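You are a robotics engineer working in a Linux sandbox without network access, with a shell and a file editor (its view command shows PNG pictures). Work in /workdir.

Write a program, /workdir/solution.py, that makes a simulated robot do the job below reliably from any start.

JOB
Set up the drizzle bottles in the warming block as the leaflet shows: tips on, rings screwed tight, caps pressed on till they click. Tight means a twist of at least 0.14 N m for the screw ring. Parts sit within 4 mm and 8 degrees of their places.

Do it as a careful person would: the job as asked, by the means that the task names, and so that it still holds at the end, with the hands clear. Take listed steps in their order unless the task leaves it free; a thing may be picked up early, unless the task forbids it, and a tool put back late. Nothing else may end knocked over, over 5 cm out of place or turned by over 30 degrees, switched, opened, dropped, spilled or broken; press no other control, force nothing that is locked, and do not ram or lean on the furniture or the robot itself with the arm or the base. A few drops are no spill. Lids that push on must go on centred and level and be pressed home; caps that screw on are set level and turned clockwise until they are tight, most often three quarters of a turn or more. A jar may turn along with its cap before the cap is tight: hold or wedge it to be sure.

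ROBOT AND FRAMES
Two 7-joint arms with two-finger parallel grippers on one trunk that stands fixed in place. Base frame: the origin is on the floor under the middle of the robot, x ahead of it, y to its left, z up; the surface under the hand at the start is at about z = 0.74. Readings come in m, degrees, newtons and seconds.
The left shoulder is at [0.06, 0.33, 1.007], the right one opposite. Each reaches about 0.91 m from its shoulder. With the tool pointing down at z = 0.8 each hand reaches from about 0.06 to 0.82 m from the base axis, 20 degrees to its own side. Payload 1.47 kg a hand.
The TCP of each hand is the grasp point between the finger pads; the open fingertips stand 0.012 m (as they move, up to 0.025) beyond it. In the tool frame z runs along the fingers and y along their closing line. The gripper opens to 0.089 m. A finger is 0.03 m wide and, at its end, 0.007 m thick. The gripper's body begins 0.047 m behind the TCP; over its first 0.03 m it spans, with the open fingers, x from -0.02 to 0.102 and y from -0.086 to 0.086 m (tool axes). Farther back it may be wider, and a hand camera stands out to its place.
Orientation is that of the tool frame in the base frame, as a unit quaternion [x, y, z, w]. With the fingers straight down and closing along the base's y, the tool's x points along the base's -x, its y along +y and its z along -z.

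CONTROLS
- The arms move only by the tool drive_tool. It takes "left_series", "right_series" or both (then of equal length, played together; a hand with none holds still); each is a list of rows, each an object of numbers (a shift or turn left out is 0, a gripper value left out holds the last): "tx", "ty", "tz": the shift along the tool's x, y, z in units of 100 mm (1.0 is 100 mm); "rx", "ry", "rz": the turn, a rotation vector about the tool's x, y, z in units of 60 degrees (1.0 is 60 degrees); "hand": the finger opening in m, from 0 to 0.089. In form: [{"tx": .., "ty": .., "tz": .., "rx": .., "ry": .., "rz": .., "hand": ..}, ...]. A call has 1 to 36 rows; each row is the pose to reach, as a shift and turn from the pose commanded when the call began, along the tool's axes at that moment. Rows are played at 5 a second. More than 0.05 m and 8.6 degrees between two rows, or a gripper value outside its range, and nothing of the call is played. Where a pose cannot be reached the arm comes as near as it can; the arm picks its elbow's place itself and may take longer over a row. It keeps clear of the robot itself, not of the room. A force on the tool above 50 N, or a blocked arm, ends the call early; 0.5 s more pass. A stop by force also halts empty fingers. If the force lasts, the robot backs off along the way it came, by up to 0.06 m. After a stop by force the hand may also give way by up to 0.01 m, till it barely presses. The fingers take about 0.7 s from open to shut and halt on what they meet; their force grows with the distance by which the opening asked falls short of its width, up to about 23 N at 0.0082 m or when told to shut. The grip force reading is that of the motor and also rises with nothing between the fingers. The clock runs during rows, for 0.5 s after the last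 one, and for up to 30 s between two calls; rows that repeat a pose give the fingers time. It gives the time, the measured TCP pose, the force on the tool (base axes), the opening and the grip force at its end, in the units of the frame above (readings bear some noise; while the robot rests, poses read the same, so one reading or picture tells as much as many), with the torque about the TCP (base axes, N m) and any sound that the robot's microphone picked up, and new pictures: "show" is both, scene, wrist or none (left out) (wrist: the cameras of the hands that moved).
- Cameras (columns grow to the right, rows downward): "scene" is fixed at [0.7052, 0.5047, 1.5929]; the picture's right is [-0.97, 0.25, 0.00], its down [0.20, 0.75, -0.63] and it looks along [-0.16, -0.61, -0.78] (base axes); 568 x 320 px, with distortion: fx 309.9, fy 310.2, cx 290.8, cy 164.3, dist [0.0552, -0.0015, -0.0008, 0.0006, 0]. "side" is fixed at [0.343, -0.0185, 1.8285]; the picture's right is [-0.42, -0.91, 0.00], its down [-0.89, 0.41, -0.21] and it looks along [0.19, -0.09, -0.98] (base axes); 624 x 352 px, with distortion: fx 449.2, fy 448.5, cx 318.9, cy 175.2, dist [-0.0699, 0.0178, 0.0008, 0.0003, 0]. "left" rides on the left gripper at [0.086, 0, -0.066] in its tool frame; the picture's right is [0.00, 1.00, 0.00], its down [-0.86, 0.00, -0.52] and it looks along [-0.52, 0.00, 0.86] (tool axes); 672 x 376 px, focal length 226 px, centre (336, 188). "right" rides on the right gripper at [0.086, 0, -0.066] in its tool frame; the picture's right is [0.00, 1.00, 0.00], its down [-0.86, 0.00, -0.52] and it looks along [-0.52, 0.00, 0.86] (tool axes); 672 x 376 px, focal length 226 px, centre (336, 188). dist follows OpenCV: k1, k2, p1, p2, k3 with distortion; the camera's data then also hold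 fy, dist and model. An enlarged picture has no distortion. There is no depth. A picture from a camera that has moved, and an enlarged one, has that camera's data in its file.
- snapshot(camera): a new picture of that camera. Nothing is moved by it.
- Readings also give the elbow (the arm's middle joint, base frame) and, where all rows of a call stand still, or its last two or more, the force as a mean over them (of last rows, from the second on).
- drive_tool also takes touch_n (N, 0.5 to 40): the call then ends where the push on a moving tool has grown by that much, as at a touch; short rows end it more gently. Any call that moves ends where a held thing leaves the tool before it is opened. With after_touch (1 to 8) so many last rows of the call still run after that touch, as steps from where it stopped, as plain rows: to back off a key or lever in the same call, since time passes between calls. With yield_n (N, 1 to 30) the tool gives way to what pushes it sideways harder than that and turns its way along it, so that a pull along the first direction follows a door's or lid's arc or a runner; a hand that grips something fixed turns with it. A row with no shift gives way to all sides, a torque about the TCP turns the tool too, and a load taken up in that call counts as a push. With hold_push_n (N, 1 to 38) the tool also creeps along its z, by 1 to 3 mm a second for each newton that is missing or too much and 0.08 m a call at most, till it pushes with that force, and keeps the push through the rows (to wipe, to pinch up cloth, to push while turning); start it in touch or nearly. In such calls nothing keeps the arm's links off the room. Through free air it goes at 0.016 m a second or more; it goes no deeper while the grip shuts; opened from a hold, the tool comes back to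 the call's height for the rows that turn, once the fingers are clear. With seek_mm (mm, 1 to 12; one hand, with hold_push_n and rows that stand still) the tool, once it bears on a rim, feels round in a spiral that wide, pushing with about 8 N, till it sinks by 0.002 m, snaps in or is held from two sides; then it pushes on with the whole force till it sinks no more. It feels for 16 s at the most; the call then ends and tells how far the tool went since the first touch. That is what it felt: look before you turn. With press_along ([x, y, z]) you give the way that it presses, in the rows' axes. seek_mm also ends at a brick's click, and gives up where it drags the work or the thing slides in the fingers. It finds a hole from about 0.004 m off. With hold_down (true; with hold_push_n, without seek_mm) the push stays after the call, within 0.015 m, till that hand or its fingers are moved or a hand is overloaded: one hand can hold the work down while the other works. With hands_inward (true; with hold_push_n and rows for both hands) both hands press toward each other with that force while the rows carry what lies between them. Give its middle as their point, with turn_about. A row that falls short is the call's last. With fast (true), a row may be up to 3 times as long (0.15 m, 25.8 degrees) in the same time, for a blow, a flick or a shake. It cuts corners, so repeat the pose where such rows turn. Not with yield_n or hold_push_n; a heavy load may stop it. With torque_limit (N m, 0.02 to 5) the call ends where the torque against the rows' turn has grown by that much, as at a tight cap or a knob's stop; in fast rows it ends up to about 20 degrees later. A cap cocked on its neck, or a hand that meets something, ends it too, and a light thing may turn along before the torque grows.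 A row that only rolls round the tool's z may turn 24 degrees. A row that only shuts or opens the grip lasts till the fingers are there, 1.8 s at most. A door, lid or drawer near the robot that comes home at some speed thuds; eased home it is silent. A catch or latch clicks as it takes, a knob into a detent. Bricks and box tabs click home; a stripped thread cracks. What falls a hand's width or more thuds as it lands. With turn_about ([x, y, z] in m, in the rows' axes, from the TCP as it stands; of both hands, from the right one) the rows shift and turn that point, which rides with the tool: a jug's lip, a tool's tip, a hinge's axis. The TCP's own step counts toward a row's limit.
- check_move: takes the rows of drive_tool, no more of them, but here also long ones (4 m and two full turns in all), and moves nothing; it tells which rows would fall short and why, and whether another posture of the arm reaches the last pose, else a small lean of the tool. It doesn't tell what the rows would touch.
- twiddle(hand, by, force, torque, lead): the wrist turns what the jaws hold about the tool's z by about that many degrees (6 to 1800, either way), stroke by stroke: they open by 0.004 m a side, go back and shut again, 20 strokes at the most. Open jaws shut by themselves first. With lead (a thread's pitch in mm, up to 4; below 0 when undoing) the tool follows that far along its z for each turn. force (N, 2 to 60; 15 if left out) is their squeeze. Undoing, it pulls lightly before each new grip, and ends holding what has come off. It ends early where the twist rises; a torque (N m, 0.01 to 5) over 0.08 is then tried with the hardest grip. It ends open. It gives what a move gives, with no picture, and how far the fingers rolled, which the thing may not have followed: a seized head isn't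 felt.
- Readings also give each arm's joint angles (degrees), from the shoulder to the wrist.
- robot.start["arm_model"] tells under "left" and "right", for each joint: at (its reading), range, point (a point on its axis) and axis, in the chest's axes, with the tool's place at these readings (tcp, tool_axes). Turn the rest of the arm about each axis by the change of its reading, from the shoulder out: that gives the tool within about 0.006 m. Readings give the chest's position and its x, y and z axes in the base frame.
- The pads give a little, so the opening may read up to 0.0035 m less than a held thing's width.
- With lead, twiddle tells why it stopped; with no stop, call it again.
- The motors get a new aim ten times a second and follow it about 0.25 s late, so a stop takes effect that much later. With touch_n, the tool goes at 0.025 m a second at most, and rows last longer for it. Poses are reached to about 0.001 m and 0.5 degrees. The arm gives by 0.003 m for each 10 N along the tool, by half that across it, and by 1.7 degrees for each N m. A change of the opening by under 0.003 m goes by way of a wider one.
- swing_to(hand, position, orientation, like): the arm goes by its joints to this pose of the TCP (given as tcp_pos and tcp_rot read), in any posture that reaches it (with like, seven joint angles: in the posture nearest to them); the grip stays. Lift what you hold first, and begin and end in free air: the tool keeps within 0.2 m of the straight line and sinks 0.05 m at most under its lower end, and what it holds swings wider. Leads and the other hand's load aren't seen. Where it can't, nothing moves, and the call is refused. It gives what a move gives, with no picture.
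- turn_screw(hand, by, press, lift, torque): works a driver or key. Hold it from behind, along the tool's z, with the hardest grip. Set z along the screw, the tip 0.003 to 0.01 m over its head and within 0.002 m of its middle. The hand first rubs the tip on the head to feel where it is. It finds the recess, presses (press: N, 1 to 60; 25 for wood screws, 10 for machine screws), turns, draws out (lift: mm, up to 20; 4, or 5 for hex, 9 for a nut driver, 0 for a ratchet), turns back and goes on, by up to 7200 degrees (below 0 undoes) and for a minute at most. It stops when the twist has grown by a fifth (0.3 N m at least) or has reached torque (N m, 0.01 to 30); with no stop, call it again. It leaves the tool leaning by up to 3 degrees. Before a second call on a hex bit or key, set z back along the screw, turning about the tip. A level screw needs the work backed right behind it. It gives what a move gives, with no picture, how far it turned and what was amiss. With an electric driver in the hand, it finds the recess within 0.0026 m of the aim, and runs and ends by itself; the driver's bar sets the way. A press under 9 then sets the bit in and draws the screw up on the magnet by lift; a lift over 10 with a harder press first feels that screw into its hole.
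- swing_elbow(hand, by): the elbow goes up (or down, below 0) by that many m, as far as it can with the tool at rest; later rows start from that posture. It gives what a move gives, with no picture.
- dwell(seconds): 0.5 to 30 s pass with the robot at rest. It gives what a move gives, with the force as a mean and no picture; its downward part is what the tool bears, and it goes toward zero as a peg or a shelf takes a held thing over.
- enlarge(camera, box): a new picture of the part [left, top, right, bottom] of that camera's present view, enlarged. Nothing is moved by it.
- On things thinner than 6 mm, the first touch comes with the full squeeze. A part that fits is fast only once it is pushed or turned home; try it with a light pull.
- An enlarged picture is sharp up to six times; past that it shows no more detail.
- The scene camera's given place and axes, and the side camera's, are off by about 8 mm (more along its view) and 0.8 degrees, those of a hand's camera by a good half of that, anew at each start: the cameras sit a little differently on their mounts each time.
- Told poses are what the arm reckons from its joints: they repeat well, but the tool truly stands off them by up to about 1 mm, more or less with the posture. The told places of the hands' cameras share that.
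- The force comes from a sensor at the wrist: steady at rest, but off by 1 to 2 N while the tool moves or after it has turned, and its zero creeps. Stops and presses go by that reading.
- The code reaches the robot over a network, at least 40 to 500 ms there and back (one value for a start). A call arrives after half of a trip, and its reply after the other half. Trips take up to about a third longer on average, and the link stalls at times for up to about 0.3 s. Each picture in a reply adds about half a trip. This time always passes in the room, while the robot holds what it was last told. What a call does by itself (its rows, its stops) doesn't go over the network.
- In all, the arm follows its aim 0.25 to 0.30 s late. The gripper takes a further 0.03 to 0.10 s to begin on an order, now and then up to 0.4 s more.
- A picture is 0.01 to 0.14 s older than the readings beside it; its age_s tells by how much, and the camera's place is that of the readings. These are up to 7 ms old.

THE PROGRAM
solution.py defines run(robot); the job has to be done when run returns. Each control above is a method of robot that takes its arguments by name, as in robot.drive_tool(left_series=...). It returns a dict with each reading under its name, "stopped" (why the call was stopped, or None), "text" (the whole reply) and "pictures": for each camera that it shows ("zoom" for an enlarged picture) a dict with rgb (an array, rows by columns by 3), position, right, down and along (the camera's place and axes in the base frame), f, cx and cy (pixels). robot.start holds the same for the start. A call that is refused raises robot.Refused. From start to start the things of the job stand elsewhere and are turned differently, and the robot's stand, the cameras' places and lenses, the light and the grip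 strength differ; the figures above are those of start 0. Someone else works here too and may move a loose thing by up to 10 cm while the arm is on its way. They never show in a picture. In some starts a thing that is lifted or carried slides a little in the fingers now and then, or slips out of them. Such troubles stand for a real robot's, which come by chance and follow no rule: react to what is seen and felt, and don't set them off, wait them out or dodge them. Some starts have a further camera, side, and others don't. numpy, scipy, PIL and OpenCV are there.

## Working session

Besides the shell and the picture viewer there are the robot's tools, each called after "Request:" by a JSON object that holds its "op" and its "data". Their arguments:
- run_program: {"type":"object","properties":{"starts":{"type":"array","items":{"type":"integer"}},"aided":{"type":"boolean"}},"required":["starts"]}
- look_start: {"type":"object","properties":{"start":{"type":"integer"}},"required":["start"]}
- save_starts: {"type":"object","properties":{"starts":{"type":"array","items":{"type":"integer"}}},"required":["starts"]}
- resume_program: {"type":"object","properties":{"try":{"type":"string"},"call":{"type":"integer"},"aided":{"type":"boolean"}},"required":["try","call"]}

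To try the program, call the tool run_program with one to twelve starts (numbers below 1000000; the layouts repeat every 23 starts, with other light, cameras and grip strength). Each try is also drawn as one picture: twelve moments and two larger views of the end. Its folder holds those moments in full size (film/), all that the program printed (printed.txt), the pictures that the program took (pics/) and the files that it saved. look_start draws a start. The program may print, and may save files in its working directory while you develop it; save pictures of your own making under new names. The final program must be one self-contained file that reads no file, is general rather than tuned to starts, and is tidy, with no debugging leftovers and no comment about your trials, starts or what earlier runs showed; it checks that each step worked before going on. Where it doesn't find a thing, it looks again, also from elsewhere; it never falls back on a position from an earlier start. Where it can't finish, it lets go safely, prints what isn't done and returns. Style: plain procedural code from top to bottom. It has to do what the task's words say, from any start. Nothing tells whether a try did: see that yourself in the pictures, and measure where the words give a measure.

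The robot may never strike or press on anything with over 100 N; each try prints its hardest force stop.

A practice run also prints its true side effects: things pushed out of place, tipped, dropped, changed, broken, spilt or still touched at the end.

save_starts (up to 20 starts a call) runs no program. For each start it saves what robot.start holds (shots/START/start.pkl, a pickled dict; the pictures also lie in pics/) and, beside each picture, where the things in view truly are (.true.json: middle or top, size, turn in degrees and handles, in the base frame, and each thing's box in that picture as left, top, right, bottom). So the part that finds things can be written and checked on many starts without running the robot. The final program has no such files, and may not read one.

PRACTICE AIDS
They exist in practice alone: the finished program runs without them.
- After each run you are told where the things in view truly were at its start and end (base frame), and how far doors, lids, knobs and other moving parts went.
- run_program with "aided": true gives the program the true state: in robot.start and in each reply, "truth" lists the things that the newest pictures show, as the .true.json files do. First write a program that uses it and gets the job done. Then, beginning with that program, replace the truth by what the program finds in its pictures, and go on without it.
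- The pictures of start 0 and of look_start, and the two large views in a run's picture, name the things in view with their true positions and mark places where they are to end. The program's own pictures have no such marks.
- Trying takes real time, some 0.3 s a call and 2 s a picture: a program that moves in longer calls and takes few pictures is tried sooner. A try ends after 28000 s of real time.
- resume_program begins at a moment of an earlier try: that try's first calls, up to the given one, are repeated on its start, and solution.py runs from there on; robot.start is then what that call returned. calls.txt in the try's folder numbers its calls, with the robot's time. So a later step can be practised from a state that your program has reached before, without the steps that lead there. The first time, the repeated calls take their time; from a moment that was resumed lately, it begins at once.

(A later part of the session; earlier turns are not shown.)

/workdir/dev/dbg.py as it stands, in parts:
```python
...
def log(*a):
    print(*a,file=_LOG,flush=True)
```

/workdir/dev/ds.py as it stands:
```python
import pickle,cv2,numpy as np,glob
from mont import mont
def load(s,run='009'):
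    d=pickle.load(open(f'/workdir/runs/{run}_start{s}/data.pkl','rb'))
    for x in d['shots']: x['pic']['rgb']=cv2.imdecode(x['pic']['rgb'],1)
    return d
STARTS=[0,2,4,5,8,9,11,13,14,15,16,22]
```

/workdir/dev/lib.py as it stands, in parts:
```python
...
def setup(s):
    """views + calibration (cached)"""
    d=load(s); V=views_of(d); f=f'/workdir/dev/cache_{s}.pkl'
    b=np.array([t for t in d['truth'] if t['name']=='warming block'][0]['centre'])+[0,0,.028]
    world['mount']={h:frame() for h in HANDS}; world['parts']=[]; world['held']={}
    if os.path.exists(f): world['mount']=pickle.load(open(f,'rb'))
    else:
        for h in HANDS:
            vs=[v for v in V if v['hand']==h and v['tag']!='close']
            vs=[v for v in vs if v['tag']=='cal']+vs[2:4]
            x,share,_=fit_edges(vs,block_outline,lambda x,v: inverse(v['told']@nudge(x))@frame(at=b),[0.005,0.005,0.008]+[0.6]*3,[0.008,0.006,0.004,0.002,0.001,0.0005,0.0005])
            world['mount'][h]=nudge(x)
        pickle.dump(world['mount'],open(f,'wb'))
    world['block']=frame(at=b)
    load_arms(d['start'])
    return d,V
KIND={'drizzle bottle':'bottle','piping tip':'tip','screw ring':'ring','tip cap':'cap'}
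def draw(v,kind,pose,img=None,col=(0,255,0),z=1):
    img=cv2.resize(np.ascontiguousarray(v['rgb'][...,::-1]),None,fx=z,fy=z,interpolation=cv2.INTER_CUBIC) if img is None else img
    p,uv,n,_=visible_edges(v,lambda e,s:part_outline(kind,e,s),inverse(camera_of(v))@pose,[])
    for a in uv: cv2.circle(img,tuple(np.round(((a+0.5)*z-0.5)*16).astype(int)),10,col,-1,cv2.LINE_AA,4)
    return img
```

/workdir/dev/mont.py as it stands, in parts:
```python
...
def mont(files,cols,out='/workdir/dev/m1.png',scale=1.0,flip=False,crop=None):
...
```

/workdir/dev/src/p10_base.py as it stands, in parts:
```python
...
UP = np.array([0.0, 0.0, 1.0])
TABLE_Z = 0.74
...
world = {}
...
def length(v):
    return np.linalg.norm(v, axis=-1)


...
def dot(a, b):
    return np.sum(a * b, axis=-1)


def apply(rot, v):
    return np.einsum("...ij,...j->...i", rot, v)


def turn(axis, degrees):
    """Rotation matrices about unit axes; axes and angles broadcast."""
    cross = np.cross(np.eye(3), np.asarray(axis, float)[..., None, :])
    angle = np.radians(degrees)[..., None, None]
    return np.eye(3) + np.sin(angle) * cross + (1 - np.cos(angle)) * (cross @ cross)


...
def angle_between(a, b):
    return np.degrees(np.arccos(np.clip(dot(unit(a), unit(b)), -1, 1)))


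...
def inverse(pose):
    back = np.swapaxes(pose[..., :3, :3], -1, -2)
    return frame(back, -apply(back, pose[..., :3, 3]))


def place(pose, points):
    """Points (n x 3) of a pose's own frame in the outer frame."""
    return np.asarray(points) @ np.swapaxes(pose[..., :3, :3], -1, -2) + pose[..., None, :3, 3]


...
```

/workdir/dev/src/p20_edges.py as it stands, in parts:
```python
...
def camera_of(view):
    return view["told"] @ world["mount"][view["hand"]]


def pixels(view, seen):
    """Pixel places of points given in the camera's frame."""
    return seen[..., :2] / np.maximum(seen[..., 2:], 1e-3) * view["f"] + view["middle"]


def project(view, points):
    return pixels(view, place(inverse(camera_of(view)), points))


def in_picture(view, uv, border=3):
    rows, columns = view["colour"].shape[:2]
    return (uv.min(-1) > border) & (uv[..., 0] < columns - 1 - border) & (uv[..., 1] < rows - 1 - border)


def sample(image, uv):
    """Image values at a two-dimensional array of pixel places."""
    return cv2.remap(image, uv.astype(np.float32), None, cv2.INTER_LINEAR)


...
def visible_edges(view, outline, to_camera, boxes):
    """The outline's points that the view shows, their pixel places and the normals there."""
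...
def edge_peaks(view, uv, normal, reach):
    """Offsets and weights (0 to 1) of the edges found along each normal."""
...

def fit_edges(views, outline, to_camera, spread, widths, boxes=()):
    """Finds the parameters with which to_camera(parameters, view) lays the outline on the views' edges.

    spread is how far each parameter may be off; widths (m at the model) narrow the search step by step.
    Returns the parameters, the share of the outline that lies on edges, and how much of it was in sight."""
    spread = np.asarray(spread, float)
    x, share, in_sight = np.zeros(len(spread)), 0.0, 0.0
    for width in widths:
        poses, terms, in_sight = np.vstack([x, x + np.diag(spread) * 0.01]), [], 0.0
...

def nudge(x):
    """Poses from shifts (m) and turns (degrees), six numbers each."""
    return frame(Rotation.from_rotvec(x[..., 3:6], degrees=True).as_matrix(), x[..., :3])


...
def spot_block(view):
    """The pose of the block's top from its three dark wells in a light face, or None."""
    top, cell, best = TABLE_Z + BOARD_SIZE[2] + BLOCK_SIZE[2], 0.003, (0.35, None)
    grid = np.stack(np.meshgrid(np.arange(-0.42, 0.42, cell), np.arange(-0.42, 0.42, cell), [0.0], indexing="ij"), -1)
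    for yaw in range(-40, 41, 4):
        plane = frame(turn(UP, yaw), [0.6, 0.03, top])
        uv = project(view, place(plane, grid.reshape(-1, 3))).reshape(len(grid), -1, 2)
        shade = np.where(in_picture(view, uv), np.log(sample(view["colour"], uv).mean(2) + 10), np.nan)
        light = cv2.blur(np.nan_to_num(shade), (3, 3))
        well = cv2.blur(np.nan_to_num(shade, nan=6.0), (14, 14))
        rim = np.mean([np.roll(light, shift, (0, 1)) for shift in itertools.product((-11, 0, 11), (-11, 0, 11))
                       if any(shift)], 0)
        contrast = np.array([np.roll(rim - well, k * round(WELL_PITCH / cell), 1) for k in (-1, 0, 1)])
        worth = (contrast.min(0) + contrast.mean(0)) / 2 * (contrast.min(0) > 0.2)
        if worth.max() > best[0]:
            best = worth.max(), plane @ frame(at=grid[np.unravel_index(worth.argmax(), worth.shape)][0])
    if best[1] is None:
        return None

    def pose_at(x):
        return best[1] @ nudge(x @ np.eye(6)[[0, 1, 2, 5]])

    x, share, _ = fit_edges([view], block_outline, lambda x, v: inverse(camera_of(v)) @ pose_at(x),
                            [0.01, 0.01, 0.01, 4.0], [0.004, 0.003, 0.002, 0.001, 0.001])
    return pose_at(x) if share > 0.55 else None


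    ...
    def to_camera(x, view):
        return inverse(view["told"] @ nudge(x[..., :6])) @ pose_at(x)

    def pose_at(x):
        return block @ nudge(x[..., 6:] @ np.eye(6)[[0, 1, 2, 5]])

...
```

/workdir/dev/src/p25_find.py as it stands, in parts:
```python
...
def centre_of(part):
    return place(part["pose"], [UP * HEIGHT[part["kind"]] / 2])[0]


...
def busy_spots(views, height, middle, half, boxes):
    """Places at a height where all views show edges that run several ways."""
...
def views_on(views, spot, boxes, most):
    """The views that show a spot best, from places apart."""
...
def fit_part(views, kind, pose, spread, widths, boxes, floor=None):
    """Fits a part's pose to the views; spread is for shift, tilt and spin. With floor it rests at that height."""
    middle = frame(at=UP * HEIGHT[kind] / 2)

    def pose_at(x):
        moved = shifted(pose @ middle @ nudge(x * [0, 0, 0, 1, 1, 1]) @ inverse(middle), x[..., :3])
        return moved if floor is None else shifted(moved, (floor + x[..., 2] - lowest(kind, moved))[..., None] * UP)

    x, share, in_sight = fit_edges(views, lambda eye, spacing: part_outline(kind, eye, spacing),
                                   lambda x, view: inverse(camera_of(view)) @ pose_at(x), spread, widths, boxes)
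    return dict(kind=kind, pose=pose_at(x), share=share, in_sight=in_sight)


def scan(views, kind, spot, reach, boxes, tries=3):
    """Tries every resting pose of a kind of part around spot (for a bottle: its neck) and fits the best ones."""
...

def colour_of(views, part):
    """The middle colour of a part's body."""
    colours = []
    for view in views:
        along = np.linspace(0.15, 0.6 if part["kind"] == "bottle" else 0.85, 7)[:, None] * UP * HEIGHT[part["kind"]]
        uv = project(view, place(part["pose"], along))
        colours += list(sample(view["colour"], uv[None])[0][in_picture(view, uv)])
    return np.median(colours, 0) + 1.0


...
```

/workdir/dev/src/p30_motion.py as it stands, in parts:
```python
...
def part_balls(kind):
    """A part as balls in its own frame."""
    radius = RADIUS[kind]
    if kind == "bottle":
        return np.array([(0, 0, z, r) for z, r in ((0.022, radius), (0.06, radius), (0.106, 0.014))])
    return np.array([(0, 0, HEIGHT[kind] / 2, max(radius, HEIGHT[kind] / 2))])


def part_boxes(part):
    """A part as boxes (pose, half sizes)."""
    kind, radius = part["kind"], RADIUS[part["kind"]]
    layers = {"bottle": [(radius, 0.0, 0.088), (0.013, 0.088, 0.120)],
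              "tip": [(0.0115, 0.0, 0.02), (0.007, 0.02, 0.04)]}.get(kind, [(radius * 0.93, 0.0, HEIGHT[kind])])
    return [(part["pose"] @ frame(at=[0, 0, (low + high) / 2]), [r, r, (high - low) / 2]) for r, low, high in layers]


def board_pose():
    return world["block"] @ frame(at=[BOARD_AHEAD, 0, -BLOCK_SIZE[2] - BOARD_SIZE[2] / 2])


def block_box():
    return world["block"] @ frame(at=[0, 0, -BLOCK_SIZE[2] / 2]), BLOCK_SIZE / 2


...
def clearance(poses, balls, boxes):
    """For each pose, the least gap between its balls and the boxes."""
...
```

View /workdir/dev/m1.png

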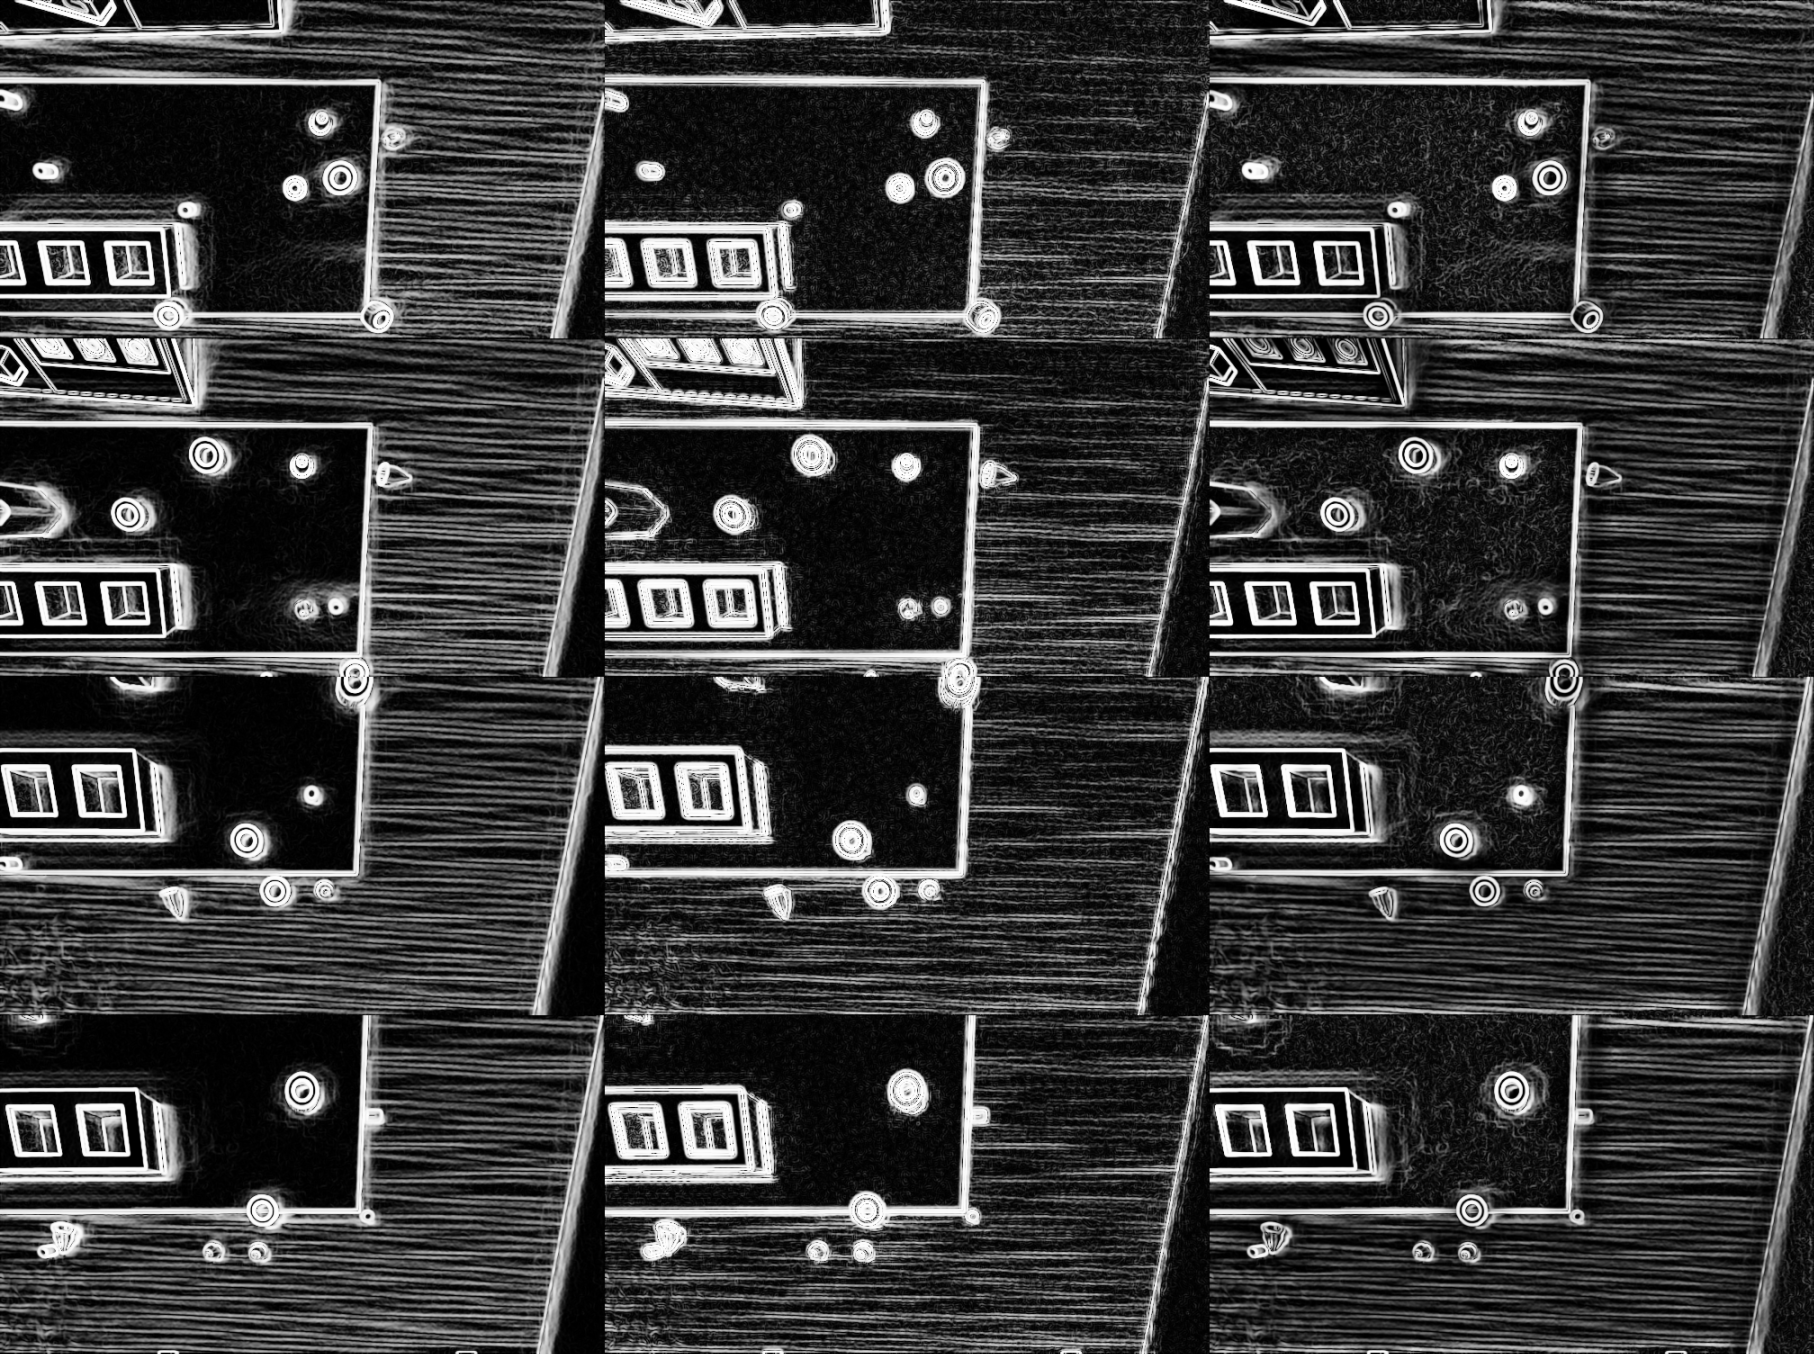

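```bash
cd /workdir/dev; python - <<'E'
p='src/p20_edges.py'; s=open(p).read()
a=s.index('def fit_edges'); b=s.index('def nudge')
s=s[:a]+'''def even_share(found, normal):
    """The share of an outline that lies on edges, counting the direction with the least support most."""
    angle = np.arctan2(normal[:, 1], normal[:, 0])
    weight = np.cos(angle - np.arange(6)[:, None] * np.pi / 6) ** 8
    return (2 * np.min((weight @ found + found.mean()) / (weight.sum(1) + 1)) + found.mean()) / 3


def fit_edges(views, outline, to_camera, spread, widths, boxes=()):
    """Finds the parameters with which to_camera(parameters, view) lays the outline on the views' edges.

    spread is how far each parameter may be off; widths (m at the model) narrow the search step by step.
    Returns the parameters and the share of the outline that lies on edges."""
    spread = np.asarray(spread, float)
    x, share = np.zeros(len(spread)), 0.0
    for width in widths:
        poses, terms = np.vstack([x, x + np.diag(spread) * 0.01]), []
        for view in views:
            moved = to_camera(poses, view)
            points, uv, normal, shown = visible_edges(view, outline, moved[0], list(boxes))
            if len(points) >= 8:
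                sigma = max(0.8, width * view["f"] / length(moved[0, :3, 3]))
                slopes = dot(pixels(view, place(moved[1:], points)) - uv, normal).T * 100
                terms.append((slopes, sigma, normal, shown) + edge_peaks(view, uv, normal, int(2.5 * sigma) + 1))
        step = np.zeros(len(spread))
        for _ in range(5):
            stiffness, pull, support, in_sight = np.eye(len(spread)), -x / spread, 0.0, 0.0
            for slopes, sigma, normal, shown, offset, weight in terms:
                near = weight * np.exp(-0.5 * ((offset - (slopes @ step)[:, None]) / sigma) ** 2)
                trust = near.sum(1) / (near.sum(1) + 0.25) / sigma ** 2
                stiffness += slopes.T @ (slopes * trust[:, None])
                pull += slopes.T @ (trust * (near * offset).sum(1) / (near.sum(1) + 1e-9))
                support, in_sight = support + shown * even_share(near.max(1), normal), in_sight + shown
            step = np.linalg.solve(stiffness, pull)
        x, share = x + step * spread, support / max(in_sight, 0.4 + 0.3 * len(terms))
    return x, share


'''+s[b:]
s=s.replace("x, share, _ = fit_edges","x, share = fit_edges")
open(p,'w').write(s)
p='src/p25_find.py'; s=open(p).read()
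s=s.replace("x, share, in_sight = fit_edges","x, share = fit_edges").replace(", in_sight=in_sight","").replace('''
                                   lambda x, view: inverse(camera_of(view)) @ pose_at(x), spread''','''
                         lambda x, view: inverse(camera_of(view)) @ pose_at(x), spread''')
a=s.index('def colour_of')
s=s[:a]+'''def colours_of(views, part):
    """Colours at points within a part's body."""
    radius, heights = {"bottle": (0.023, [0.02, 0.04, 0.06]), "tip": (0.008, [0.008]), "ring": (0.0155, [0.005, 0.016]),
                       "cap": (0.004, [0.005, 0.012])}[part["kind"]]
    points = place(part["pose"], [apply(turn(UP, yaw), [radius, 0, z]) for yaw in range(45, 360, 90) for z in heights])
    seen = [(view, project(view, points)) for view in views]
    return np.vstack([sample(view["colour"], uv[None])[0][in_picture(view, uv)] for view, uv in seen]) + 1.0


def redness(colour):
    return np.log(colour[..., 0] / colour[..., 1]) - 0.5 * np.abs(np.log(colour[..., 1] / colour[..., 2]))


def collides(part, other):
    """Whether two parts would have to overlap."""
    core = part_balls(part["kind"]) * [1, 1, 1, 0.45]
    return clearance(part["pose"], core, part_boxes(other)) < 0


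def find_parts(views, middle, half, known, kinds=("bottle", "ring", "cap", "tip")):
    """The parts that the views show in a stretch of the table, apart from the known ones."""
    found = []
    for kind in kinds:
        boxes = [block_box()] + [box for part in known + found for box in part_boxes(part)]
        spots = busy_spots(views, TABLE_Z + 0.022, middle, half, boxes)
        if kind == "bottle":
            spots += busy_spots(views, TABLE_Z + 0.12, middle, half, boxes)
        fits = []
        for spot in spots:
            best = views_on(views, spot, boxes, 3)
            part = scan(best, kind, spot, 0.012, boxes) if best else None
            if part is not None and part["share"] > 0.15:
                part["colours"] = colours_of(best, part)
                fits.append(part)
        for part in sorted(fits, key=lambda part: -part["share"]):
            if not any(collides(part, other) for other in known + found):
                found.append(part)
    return found
'''
open(p,'w').write(s)
E
sed -i 's/x,share,_=fit_edges/x,share=fit_edges/' lib.py
cat > t9.py <<'E'
from lib import *
def truth_at(d,c):
    T=[t for t in d['truth'] if t['name'] in KIND]; t=min(T,key=lambda t:length(np.array(t['centre'])-c))
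    e=length(np.array(t['centre'])-c)
    return (KIND[t['name']],t['tilt'],float(round(e*1e3,1))) if e<0.03 else None
for s in map(int,sys.argv[1:]):
    d,V=setup(s); vs=[v for v in V if v['tag']!='close']
    b=world['block'][:3,3]; world['board']=board_pose()
    mid,half=[(0.3+b[0]+0.225)/2,b[1]],[(b[0]+0.225-0.3)/2,0.6]
    known=[]
    for k in ['bottle','ring','cap','tip']:
        t0=time.time()
        out=find_parts(vs,mid,half,known,[k]); good=[];bad=[]
        for p in out:
            tr=truth_at(d,centre_of(p)); col=np.median(p['colours'],0); hi=p['colours'][np.argsort(p['colours'].min(1))[int(len(p['colours'])*.7)]]
            txt=f"{p['share']:.2f} t{angle_between(p['pose'][:3,2],UP):.0f} "+({'bottle':str(col.round()),'ring':f'{hi.min():.0f}/{hi.min()/hi.max():.2f}','cap':f'{redness(col):.2f}','tip':''}[k])
            if tr and tr[0]==k and tr[2]<8: good.append(txt+f' ({tr[1]},{tr[2]})'); known.append(p)
            else: bad.append(txt+(f' {tr[0]}' if tr else ''))
        print(s,k,round(time.time()-t0),'|',' ; '.join(good),'  BAD:',' ; '.join(bad[:2]),flush=True)
E
export OMP_NUM_THREADS=1 OPENBLAS_NUM_THREADS=1; python t9.py 0 2 4 5 8 9 > a.txt & python t9.py 11 13 15 16 22 > b.txt; wait; cat a.txt b.txt
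```

```text
0 bottle 17 | 0.69 t1 [73. 75. 71.] (0,1.3) ; 0.63 t0 [183. 179. 161.] (0,0.8) ; 0.55 t0 [157. 111. 108.] (0,0.2)   BAD: 0.36 t3 [143. 130. 112.] ; 0.32 t1 [ 96. 116. 111.]
0 ring 11 | 0.67 t23 153/0.87 (25,3.3) ; 0.64 t21 148/0.84 (24,2.9) ; 0.55 t9 186/0.90 (0,1.9)   BAD: 0.38 t93 208/0.98 ; 0.30 t102 78/0.76
0 cap 5 | 0.82 t1 0.85 (0,1.3) ; 0.67 t3 1.32 (0,3.4) ; 0.61 t3 1.11 (0,1.2)   BAD: 0.46 t167 -0.05 tip ; 0.40 t18 -0.04 tip
0 tip 8 | 0.65 t1  (0,2.6) ; 0.63 t1  (0,2.4) ; 0.58 t1  (0,0.6)   BAD: 0.25 t113  ; 0.23 t87 
2 bottle 18 | 0.62 t0 [66. 61. 59.] (0,0.5) ; 0.62 t1 [168. 158. 144.] (0,0.8) ; 0.50 t0 [162. 123. 119.] (0,0.7)   BAD: 0.33 t102 [51. 54. 53.] ; 0.28 t6 [73. 90. 89.]
2 ring 10 | 0.66 t3 159/0.93 (0,1.5) ; 0.65 t4 160/0.95 (0,1.7) ; 0.58 t7 172/0.95 (0,1.8)   BAD: 0.34 t66 186/0.97 ; 0.32 t79 83/0.81
2 cap 5 | 0.72 t2 1.02 (0,1.1) ; 0.57 t4 1.24 (0,0.9) ; 0.46 t0 0.81 (0,2.3)   BAD: 0.47 t72 -0.27 ; 0.40 t114 0.04 tip
2 tip 7 | 0.55 t0  (0,2.1) ; 0.46 t0  (0,1.7) ; 0.45 t101  (107,2.0)   BAD: 0.21 t118  ; 0.20 t96  cap
4 bottle 16 | 0.71 t0 [187. 157. 163.] (0,0.6) ; 0.68 t0 [60. 56. 54.] (0,0.8) ; 0.57 t0 [164. 160. 151.] (0,0.2)   BAD: 0.23 t2 [149. 119.  89.] ; 0.22 t100 [148. 126.  95.]
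4 ring 10 | 0.80 t40 159/0.95 (40,1.0) ; 0.66 t2 198/0.89 (0,0.8) ; 0.61 t1 192/0.90 (0,1.5)   BAD: 0.35 t79 124/0.81 ; 0.27 t82 87/0.61
4 cap 6 | 0.81 t4 1.23 (0,1.8) ; 0.74 t1 0.86 (0,0.4) ; 0.50 t4 0.37 (0,0.5)   BAD: 0.50 t87 -0.24 ; 0.41 t81 -0.14
4 tip 8 | 0.55 t1  (0,0.5) ; 0.46 t1  (0,0.8) ; 0.41 t1  (0,1.3)   BAD: 0.25 t105  ; 0.24 t100 
5 bottle 14 | 0.61 t1 [124. 108.  98.] (0,1.7) ; 0.59 t1 [166. 151. 135.] (0,2.2) ; 0.55 t0 [169. 130. 132.] (0,2.3)   BAD: 0.30 t91 [43. 42. 38.] ; 0.20 t89 [78. 82. 75.]
5 ring 9 | 0.62 t1 165/0.88 (0,0.6) ; 0.60 t3 129/0.87 (0,1.5) ; 0.59 t16 193/0.90 (0,5.1)   BAD: 0.27 t78 80/0.57 ; 0.26 t35 94/0.93
5 cap 5 | 0.57 t2 1.32 (0,0.6) ; 0.44 t2 1.08 (180,1.0) ; 0.43 t2 0.76 (0,5.4)   BAD: 0.51 t81 0.42 ; 0.43 t87 -0.23
5 tip 6 | 0.46 t2  (0,1.8) ; 0.41 t1  (0,1.0) ; 0.37 t1  (0,2.0)   BAD: 0.23 t8  ; 0.21 t93 
8 bottle 14 | 0.66 t0 [74. 59. 48.] (0,0.7) ; 0.61 t0 [158. 120. 120.] (0,0.6) ; 0.47 t0 [153. 144. 129.] (0,2.1)   BAD: 0.28 t7 [111. 132. 127.] ; 0.27 t95 [201. 186. 171.]
8 ring 9 | 0.72 t1 208/0.88 (0,0.8) ; 0.63 t1 207/0.88 (0,0.9) ; 0.60 t5 198/0.87 (0,1.8)   BAD: 0.34 t80 69/0.61 cap ; 0.32 t83 226/0.89
8 cap 5 | 0.78 t4 1.30 (0,0.8) ; 0.55 t79 1.33 (92,2.2) ; 0.46 t172 0.81 (0,1.6)   BAD: 0.41 t91 -0.20 ; 0.39 t81 -0.11
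8 tip 7 | 0.48 t1  (0,0.8) ; 0.46 t0  (0,0.6) ; 0.29 t101  (108,1.5)   BAD: 0.25 t113  ; 0.23 t114  ring
9 bottle 14 | 0.64 t91 [67. 47. 38.] (90,0.9) ; 0.47 t90 [200. 194. 187.] (90,1.1) ; 0.45 t90 [199. 147. 166.] (90,1.1)   BAD: 0.35 t4 [102. 120.  90.] ; 0.30 t3 [ 99. 117. 111.]
9 ring 9 | 0.68 t19 153/0.85 (23,2.7) ; 0.65 t5 198/0.88 (0,0.8) ; 0.63 t3 191/0.87 (0,1.9)   BAD: 0.50 t69 94/0.82 ; 0.35 t78 76/0.58 tip
9 cap 4 | 0.84 t2 1.03 (0,0.9) ; 0.82 t1 0.85 (0,0.5) ; 0.61 t2 0.57 (0,0.6)   BAD: 0.39 t108 -0.23 ; 0.39 t98 -0.12
9 tip 6 | 0.53 t1  (0,0.5) ; 0.46 t0  (0,2.0) ; 0.33 t3  (0,1.3)   BAD: 0.25 t116  ; 0.22 t114 
11 bottle 16 | 0.66 t2 [98. 84. 72.] (0,1.0) ; 0.59 t0 [148. 117. 118.] (0,1.4) ; 0.44 t90 [209. 199. 184.] (90,0.5)   BAD: 0.27 t3 [ 90. 109. 107.] ; 0.26 t102 [118.  93.  67.]
11 ring 10 | 0.70 t90 157/0.88 (90,1.3) ; 0.65 t1 182/0.90 (0,0.9) ; 0.51 t6 172/0.87 (0,2.4)   BAD: 0.41 t78 63/0.57 cap ; 0.31 t98 176/0.96
11 cap 5 | 0.80 t2 1.10 (0,1.2) ; 0.76 t1 0.85 (0,3.1) ; 0.55 t94 1.16 (90,1.0)   BAD: 0.47 t85 -0.26 ; 0.44 t71 -0.20
11 tip 8 | 0.58 t1  (0,1.5) ; 0.46 t2  (0,0.7) ; 0.40 t3  (0,1.5)   BAD: 0.38 t15  cap ; 0.22 t112 
13 bottle 15 | 0.52 t1 [65. 68. 67.] (0,3.1) ; 0.49 t0 [156. 120. 138.] (0,0.5) ; 0.48 t1 [143. 146. 142.] (0,1.1)   BAD: 0.30 t3 [113. 105.  83.] ; 0.27 t93 [82. 85. 87.]
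13 ring 9 | 0.70 t5 186/0.93 (0,1.0) ; 0.57 t4 221/0.97 (0,2.5) ; 0.46 t4 199/0.97 (0,1.9)   BAD: 0.51 t93 62/0.73 ; 0.40 t92 183/0.92
13 cap 5 | 0.80 t4 1.26 (0,1.2) ; 0.74 t2 1.24 (0,1.6) ; 0.71 t1 1.12 (0,1.0)   BAD: 0.47 t87 -0.31 ; 0.41 t88 0.02 tip
13 tip 7 | 0.57 t1  (0,0.5) ; 0.44 t1  (0,0.6) ; 0.42 t101  (107,1.0)   BAD: 0.23 t101  ; 0.19 t6 
15 bottle 16 | 0.62 t91 [82. 60. 49.] (90,0.4) ; 0.59 t0 [180. 160. 145.] (0,0.9) ; 0.51 t90 [219. 210. 193.] (90,1.2)   BAD: 0.29 t7 [110. 114. 107.] ; 0.26 t90 [156. 123.  84.]
15 ring 9 | 0.65 t5 192/0.87 (0,1.8) ; 0.60 t1 226/0.94 (0,0.5) ; 0.59 t2 216/0.89 (0,0.7)   BAD: 0.41 t97 111/0.93 ; 0.39 t95 223/0.98
15 cap 5 | 0.66 t1 0.92 (0,0.7) ; 0.63 t2 0.89 (0,0.2) ; 0.47 t177 0.92 (0,2.3)   BAD: 0.42 t91 -0.23 ; 0.38 t82 -0.10
15 tip 7 | 0.65 t1  (0,2.5) ; 0.59 t1  (0,1.5) ; 0.55 t0  (0,0.5)   BAD: 0.25 t113  ; 0.19 t108 
16 bottle 16 | 0.66 t0 [148. 109.  89.] (0,0.9) ; 0.54 t1 [248. 201. 173.] (0,1.1) ; 0.51 t1 [212. 183. 152.] (0,0.8)   BAD: 0.41 t6 [145. 117.  87.] ; 0.29 t84 [140. 113.  81.]
16 ring 10 | 0.73 t5 184/0.90 (0,2.5) ; 0.70 t10 250/0.99 (0,1.7) ; 0.57 t178 217/0.85 (0,0.7)   BAD: 0.40 t79 78/0.60 tip ; 0.33 t99 73/0.71 tip
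16 cap 5 | 0.79 t1 0.86 (0,1.3) ; 0.77 t2 1.24 (0,1.5) ; 0.74 t2 1.18 (0,1.0)   BAD: 0.44 t80 0.04 tip ; 0.43 t81 0.06 tip
16 tip 7 | 0.61 t0  (0,1.2) ; 0.56 t102  (107,1.6) ; 0.51 t1  (0,0.9)   BAD: 0.38 t104  ; 0.23 t105 
22 bottle 14 | 0.66 t1 [148. 140. 137.] (0,0.7) ; 0.46 t91 [242. 241. 237.] (90,2.1)   BAD: 0.59 t1 [199. 177. 181.] bottle ; 0.30 t103 [183. 157. 134.]
22 ring 9 | 0.75 t23 236/0.98 (28,1.5) ; 0.67 t8 238/0.98 (0,1.6) ; 0.58 t2 253/1.00 (0,0.5)   BAD: 0.32 t84 125/0.83 ; 0.30 t77 91/0.72
22 cap 5 | 0.80 t1 0.62 (0,1.1) ; 0.72 t1 0.69 (0,1.9) ; 0.70 t2 1.02 (0,1.1)   BAD: 0.45 t85 -0.30 ; 0.35 t81 -0.25
22 tip 6 | 0.55 t0  (0,0.9) ; 0.51 t1  (0,1.2) ; 0.41 t5  (0,4.2)   BAD: 0.24 t114  ; 0.22 t90 
```

```bash
cd /workdir/dev; cat > t11.py <<'E'
from lib import *
ims=[]
for s in STARTS:
    d,V=setup(s)
    c=[v for v in V if v['tag']=='cal']
    v=max(c,key=lambda v:v['tool'][0,2])
    B=world['block']
    g=np.stack(np.meshgrid([-0.04],np.arange(0.125,-0.125,-0.0005),np.arange(0.005,-0.062,-0.0005),indexing='ij'),-1)[0].transpose(1,0,2)
    uv=project(v,g+B[:3,3]); im=sample(v['rgb'],uv)[...,::-1].copy(); cv2.putText(im,str(s),(3,20),0,.6,(0,255,255),2); ims.append(im)
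mont(ims,3)
E
python t11.py
cat > t12.py <<'E'
from lib import *
rng=np.random.default_rng(0); ims=[]
for s in STARTS:
    d,V=setup(s); world['board']=board_pose()
    for v in V:
        t=v['thing']
        if t is None: continue
        k=KIND[t['name']]; c=np.array(t['centre'])
        if k=='bottle' and t['tilt']>5: continue
        sp=c+np.r_[rng.uniform(-.005,.005,2),0.045*(k=='bottle')]
        t0=time.time(); p=scan([v],k,sp,0.01,[block_box()],tries=6)
        if p is None: print(s,k,'none'); continue
        e=(centre_of(p)-c)*1e3; tl=angle_between(p['pose'][:3,2],UP)
        flag='***' if length(e)>3 or abs(tl-t['tilt'])>8 else ''
        if flag or t['tilt']>5 or p['share']<0.5: 
            print(s,k,e,round(tl),t['tilt'],round(p['share'],2),round(p['rough'],2),round(time.time()-t0,2),flag)
            im=draw(v,k,p['pose'])[:,148:524].copy(); cv2.putText(im,str(s)+flag,(3,20),0,.6,(0,255,255),2); ims.append(im)
mont(ims[:35],7,scale=0.72,out='m2.png')
E
python t12.py
```

```text
0 ring [0.45 1.06 2.05] 25 25 0.82 0.54 0.19 
0 ring [0.23 1.11 1.38] 24 24 0.82 0.55 0.22 
2 cap [-3.05  0.24 -7.81] 2 0 0.72 0.66 0.1 ***
2 tip [-0.34  0.92 -1.25] 103 107 0.48 0.47 0.14 
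2 tip [ 1.06 -1.62  2.95] 1 0 0.66 0.63 0.15 ***
2 cap [-1.47 -0.97 -7.26] 2 0 0.68 0.67 0.09 ***
2 ring [0.06 2.53 3.33] 5 0 0.62 0.7 0.19 ***
4 ring [0.41 0.68 1.47] 41 40 0.83 0.55 0.19 
4 tip [0.3  2.   3.04] 1 0 0.66 0.64 0.14 ***
5 cap [-0.6  -0.    0.37] 163 180 0.5 0.6 0.09 ***
5 cap [ 0.74 -1.23 -7.9 ] 2 0 0.7 0.66 0.09 ***
8 tip [-2.3   0.78 -1.4 ] 105 108 0.61 0.53 0.14 
8 cap [ 0.32 -1.38 -0.54] 177 0 0.66 0.59 0.09 ***
8 cap [-0.5  -0.75 -0.59] 92 92 0.83 0.54 0.09 
9 tip [1.48 0.21 4.6 ] 1 0 0.7 0.67 0.14 ***
9 tip [0.37 3.5  0.65] 1 0 0.7 0.67 0.13 ***
9 ring [0.44 0.56 0.98] 23 23 0.78 0.58 0.19 
11 tip [-0.81 -0.13 -5.1 ] 1 0 0.61 0.76 0.14 ***
11 cap [-0.18 -0.46 -1.11] 90 90 0.8 0.49 0.08 
11 ring [ 0.76 -0.43  1.54] 92 90 0.37 0.5 0.19 
11 cap [1.33 1.05 0.63] 176 0 0.59 0.56 0.09 ***
13 ring [-0.96 -4.06  0.03] 2 0 0.93 0.59 0.17 ***
13 tip [-0.2  -0.3  -0.84] 104 107 0.49 0.48 0.14 
13 ring [ 1.    1.32 -2.36] 8 0 0.83 0.74 0.2 ***
13 cap [-0.18  0.41 -0.55] 178 0 0.62 0.55 0.09 ***
14 tip [-2.98 -2.66 -7.86] 5 0 0.6 0.49 0.14 ***
14 tip [-1.06 -0.18 -8.5 ] 6 0 0.8 0.63 0.14 ***
14 ring [-1.66 -1.38 -2.88] 6 0 0.49 0.54 0.21 ***
14 ring [-1.94 -4.04 -8.43] 1 0 0.67 0.59 0.17 ***
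14 cap [-2.5  -2.2  -4.54] 4 0 0.71 0.72 0.09 ***
14 ring [-1.22 -1.96 -0.54] 14 31 0.48 0.52 0.18 ***
14 cap [-2.49 -2.57 -5.07] 4 0 0.62 0.67 0.08 ***
15 cap [-3.09 -1.34 -8.55] 2 0 0.67 0.61 0.09 ***
15 tip [ 0.06  2.73 -5.28] 1 0 0.63 0.73 0.15 ***
16 tip [ 0.91 -0.79  2.15] 101 107 0.48 0.57 0.15 
22 ring [-1.76  0.83 -1.18] 9 0 0.87 0.69 0.22 ***
22 ring [-0.58  1.19  0.61] 28 28 0.81 0.5 0.25 
```

View /workdir/dev/m1.png

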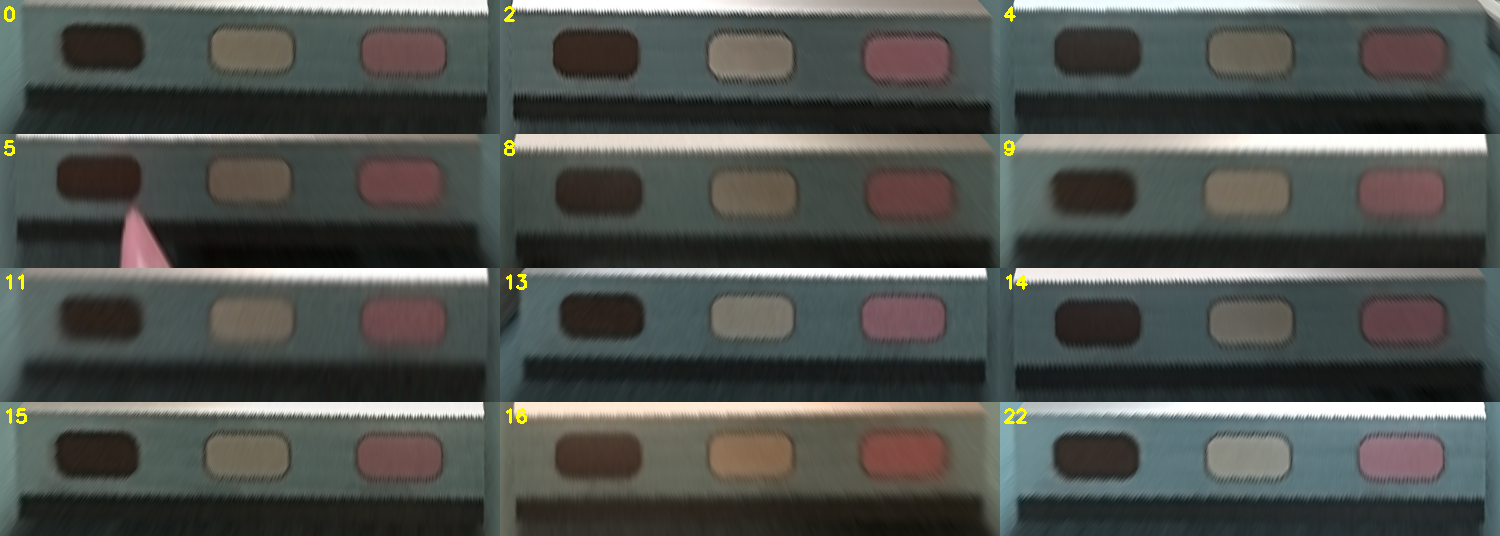

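View /workdir/dev/m2.png

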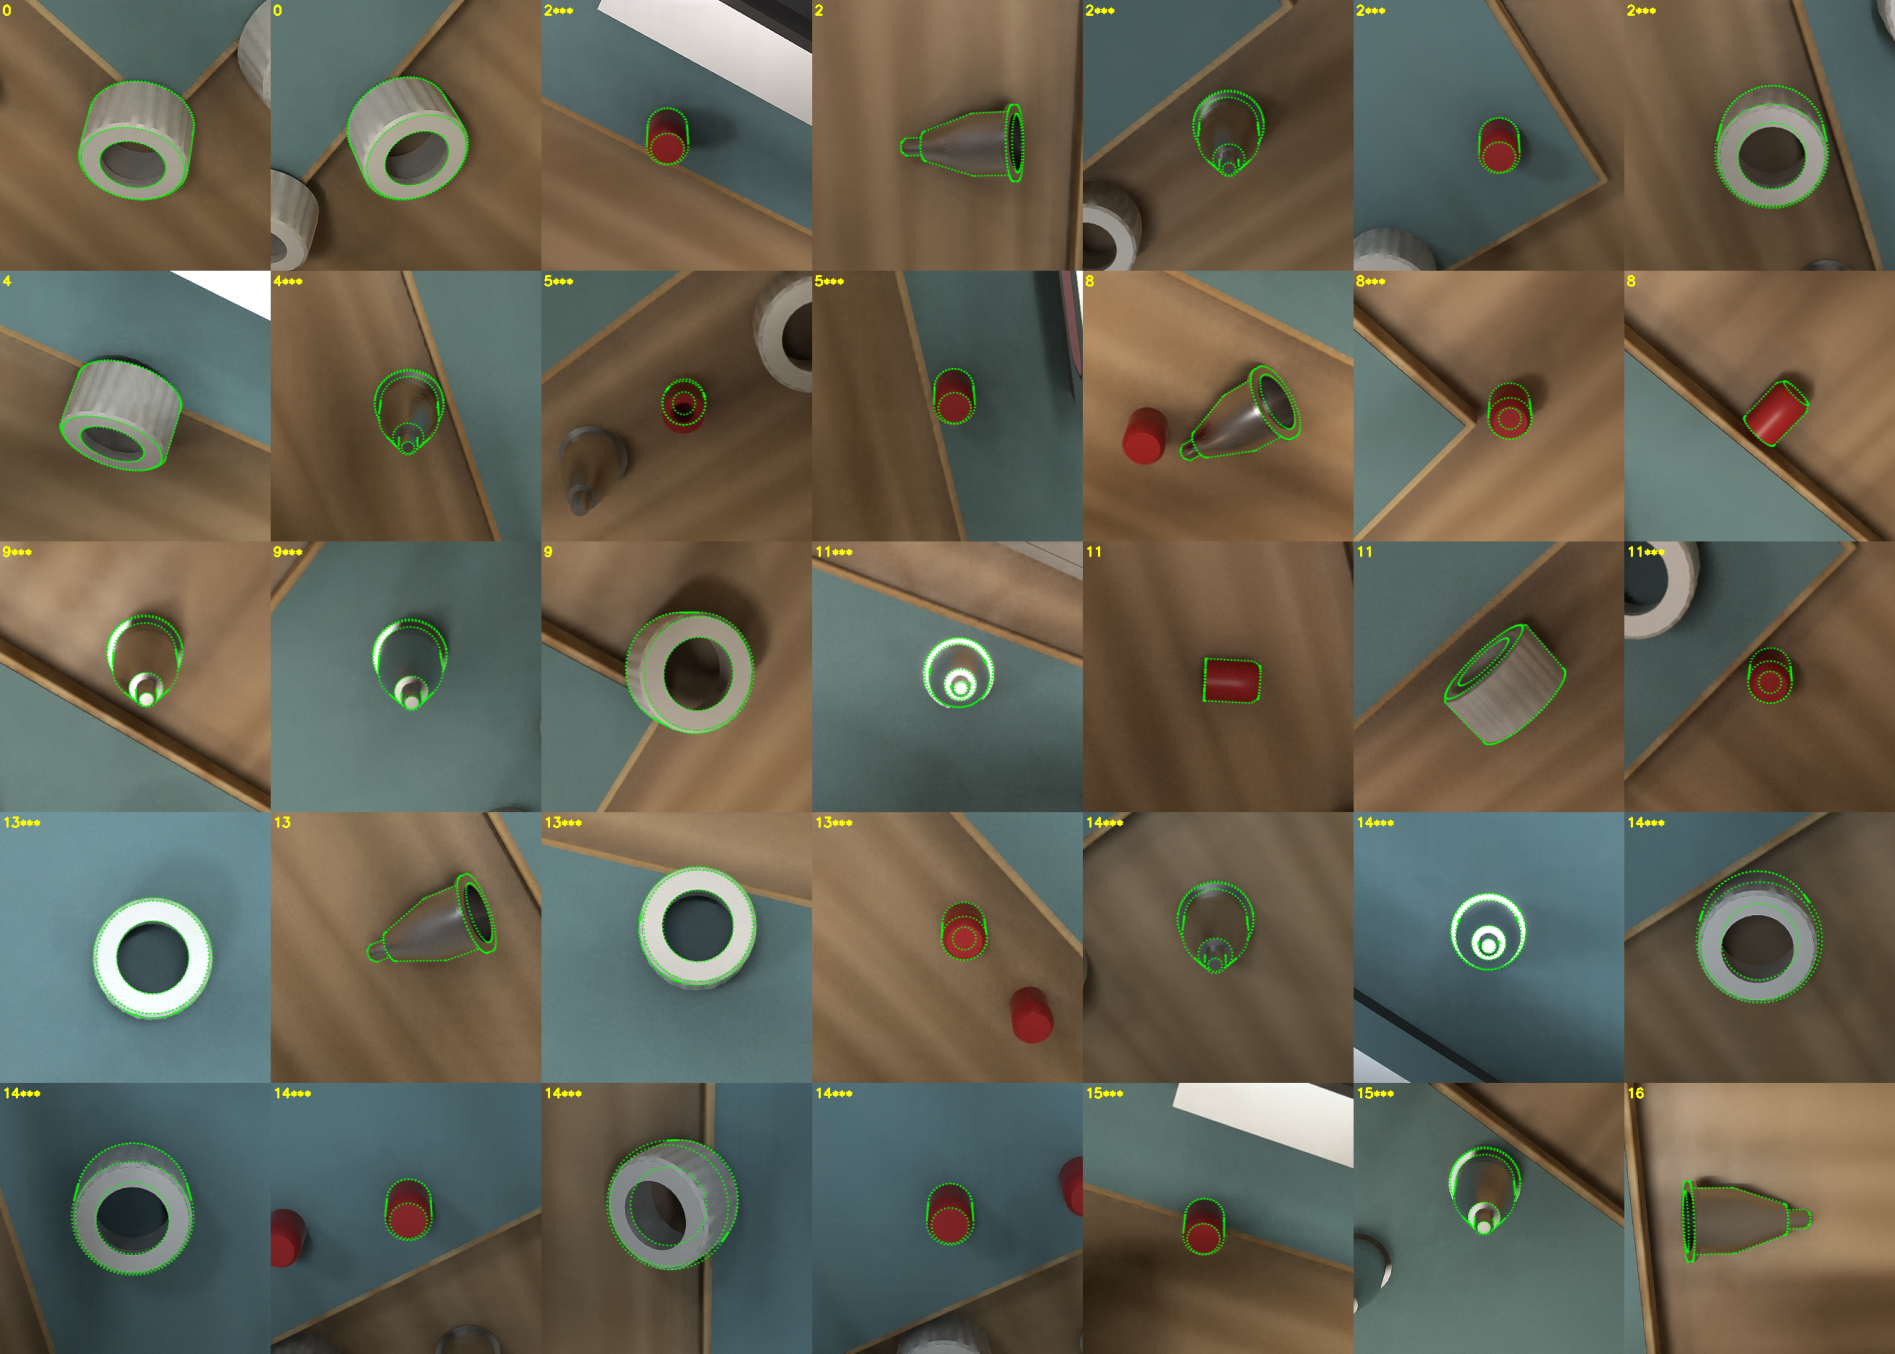

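```bash
cd /workdir/dev; cat > t13.py <<'E'
from lib import *
ims=[]
for s in [0,2,4,8,9,13]:
    d,V=setup(s)
    c=[v for v in V if v['tag']=='cal']
    v=min(c,key=lambda v:length((camera_of(v)[:3,3]-world['block'][:3,3])[:2]))
    B=world['block']
    g=np.stack(np.meshgrid(np.arange(0.05,-0.05,-0.0002),np.arange(0.125,-0.125,-0.0002),[0],indexing='ij'),-1)[:,:,0]
    uv=project(v,g+B[:3,3]); im=sample(v['rgb'],uv)[...,::-1].copy()
    pr=im[200:300].mean((0,2)); gr=np.abs(np.gradient(pr)); pk=[i for i in range(1,len(gr)-1) if gr[i]>=gr[max(0,i-8):i+9].max() and gr[i]>5]
    pr=im[:,575:675].mean((1,2)); gr=np.abs(np.gradient(pr)); pk2=[i for i in range(1,len(gr)-1) if gr[i]>=gr[max(0,i-8):i+9].max() and gr[i]>5]
    print(s,125-0.2*np.array(pk),50-0.2*np.array(pk2))
    ims.append(im)
mont(ims[:4],2,scale=0.7)
ims=[]
for s,k,tl in ((8,'tip cap',0),(11,'screw ring',90),(5,'tip cap',180),(8,'piping tip',0),(14,'piping tip',0)):
    d,V=setup(s)
    v=[v for v in V if v['thing'] and v['thing']['name']==k and abs(v['thing']['tilt']-tl)<3][0]
    e=v['tensor'][...,0]+v['tensor'][...,2]
    ims+=[cv2.resize(a[68:308,216:456],None,fx=1.6,fy=1.6) for a in (v['rgb'][...,::-1],cv2.cvtColor((255*e/(1+e)).astype(np.uint8),8))]
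mont(ims[0::2]+ims[1::2],5,out='m2.png')
E
python t13.py
```

```text
0 [ 118.2  100.4   96.8   51.8   24.4  -24.2  -51.4  -97.4 -100.4 -118. ] [ 40.4  24.4 -21.2 -24.6 -40. ]
2 [ 120.4  102.8   99.2   53.    26.2   23.8   18.4  -20.6  -23.4  -50.   -96.2  -99.2 -116.4] [ 39.8  24.6  21.6 -24.8 -40.4 -42.8]
4 [ 119.2  101.6   98.2   52.2   25.4   23.   -23.8  -50.8  -85.6  -96.8  -99.8 -117. ] [ 40.   24.6  21.6 -24.6 -40.2 -43.6]
8 [ 115.8   98.4   94.8   49.4   22.6   20.   -26.4  -53.4  -99.6 -102.4 -119.8] [ 39.8  24.2  21.4 -24.6 -40.2 -42.6]
9 [119.2 101.8  98.6  52.6  25.8 -23.4 -50.4 -96.2 -99.8] [ 43.4  40.6  24.8 -21.2 -24.4 -39.8]
13 [ 117.2   99.8   96.8   85.4   50.6   23.8  -25.4  -52.2  -97.8 -101.2 -118.4] [ 40.6  25.   22.2 -24.  -39.6]
```

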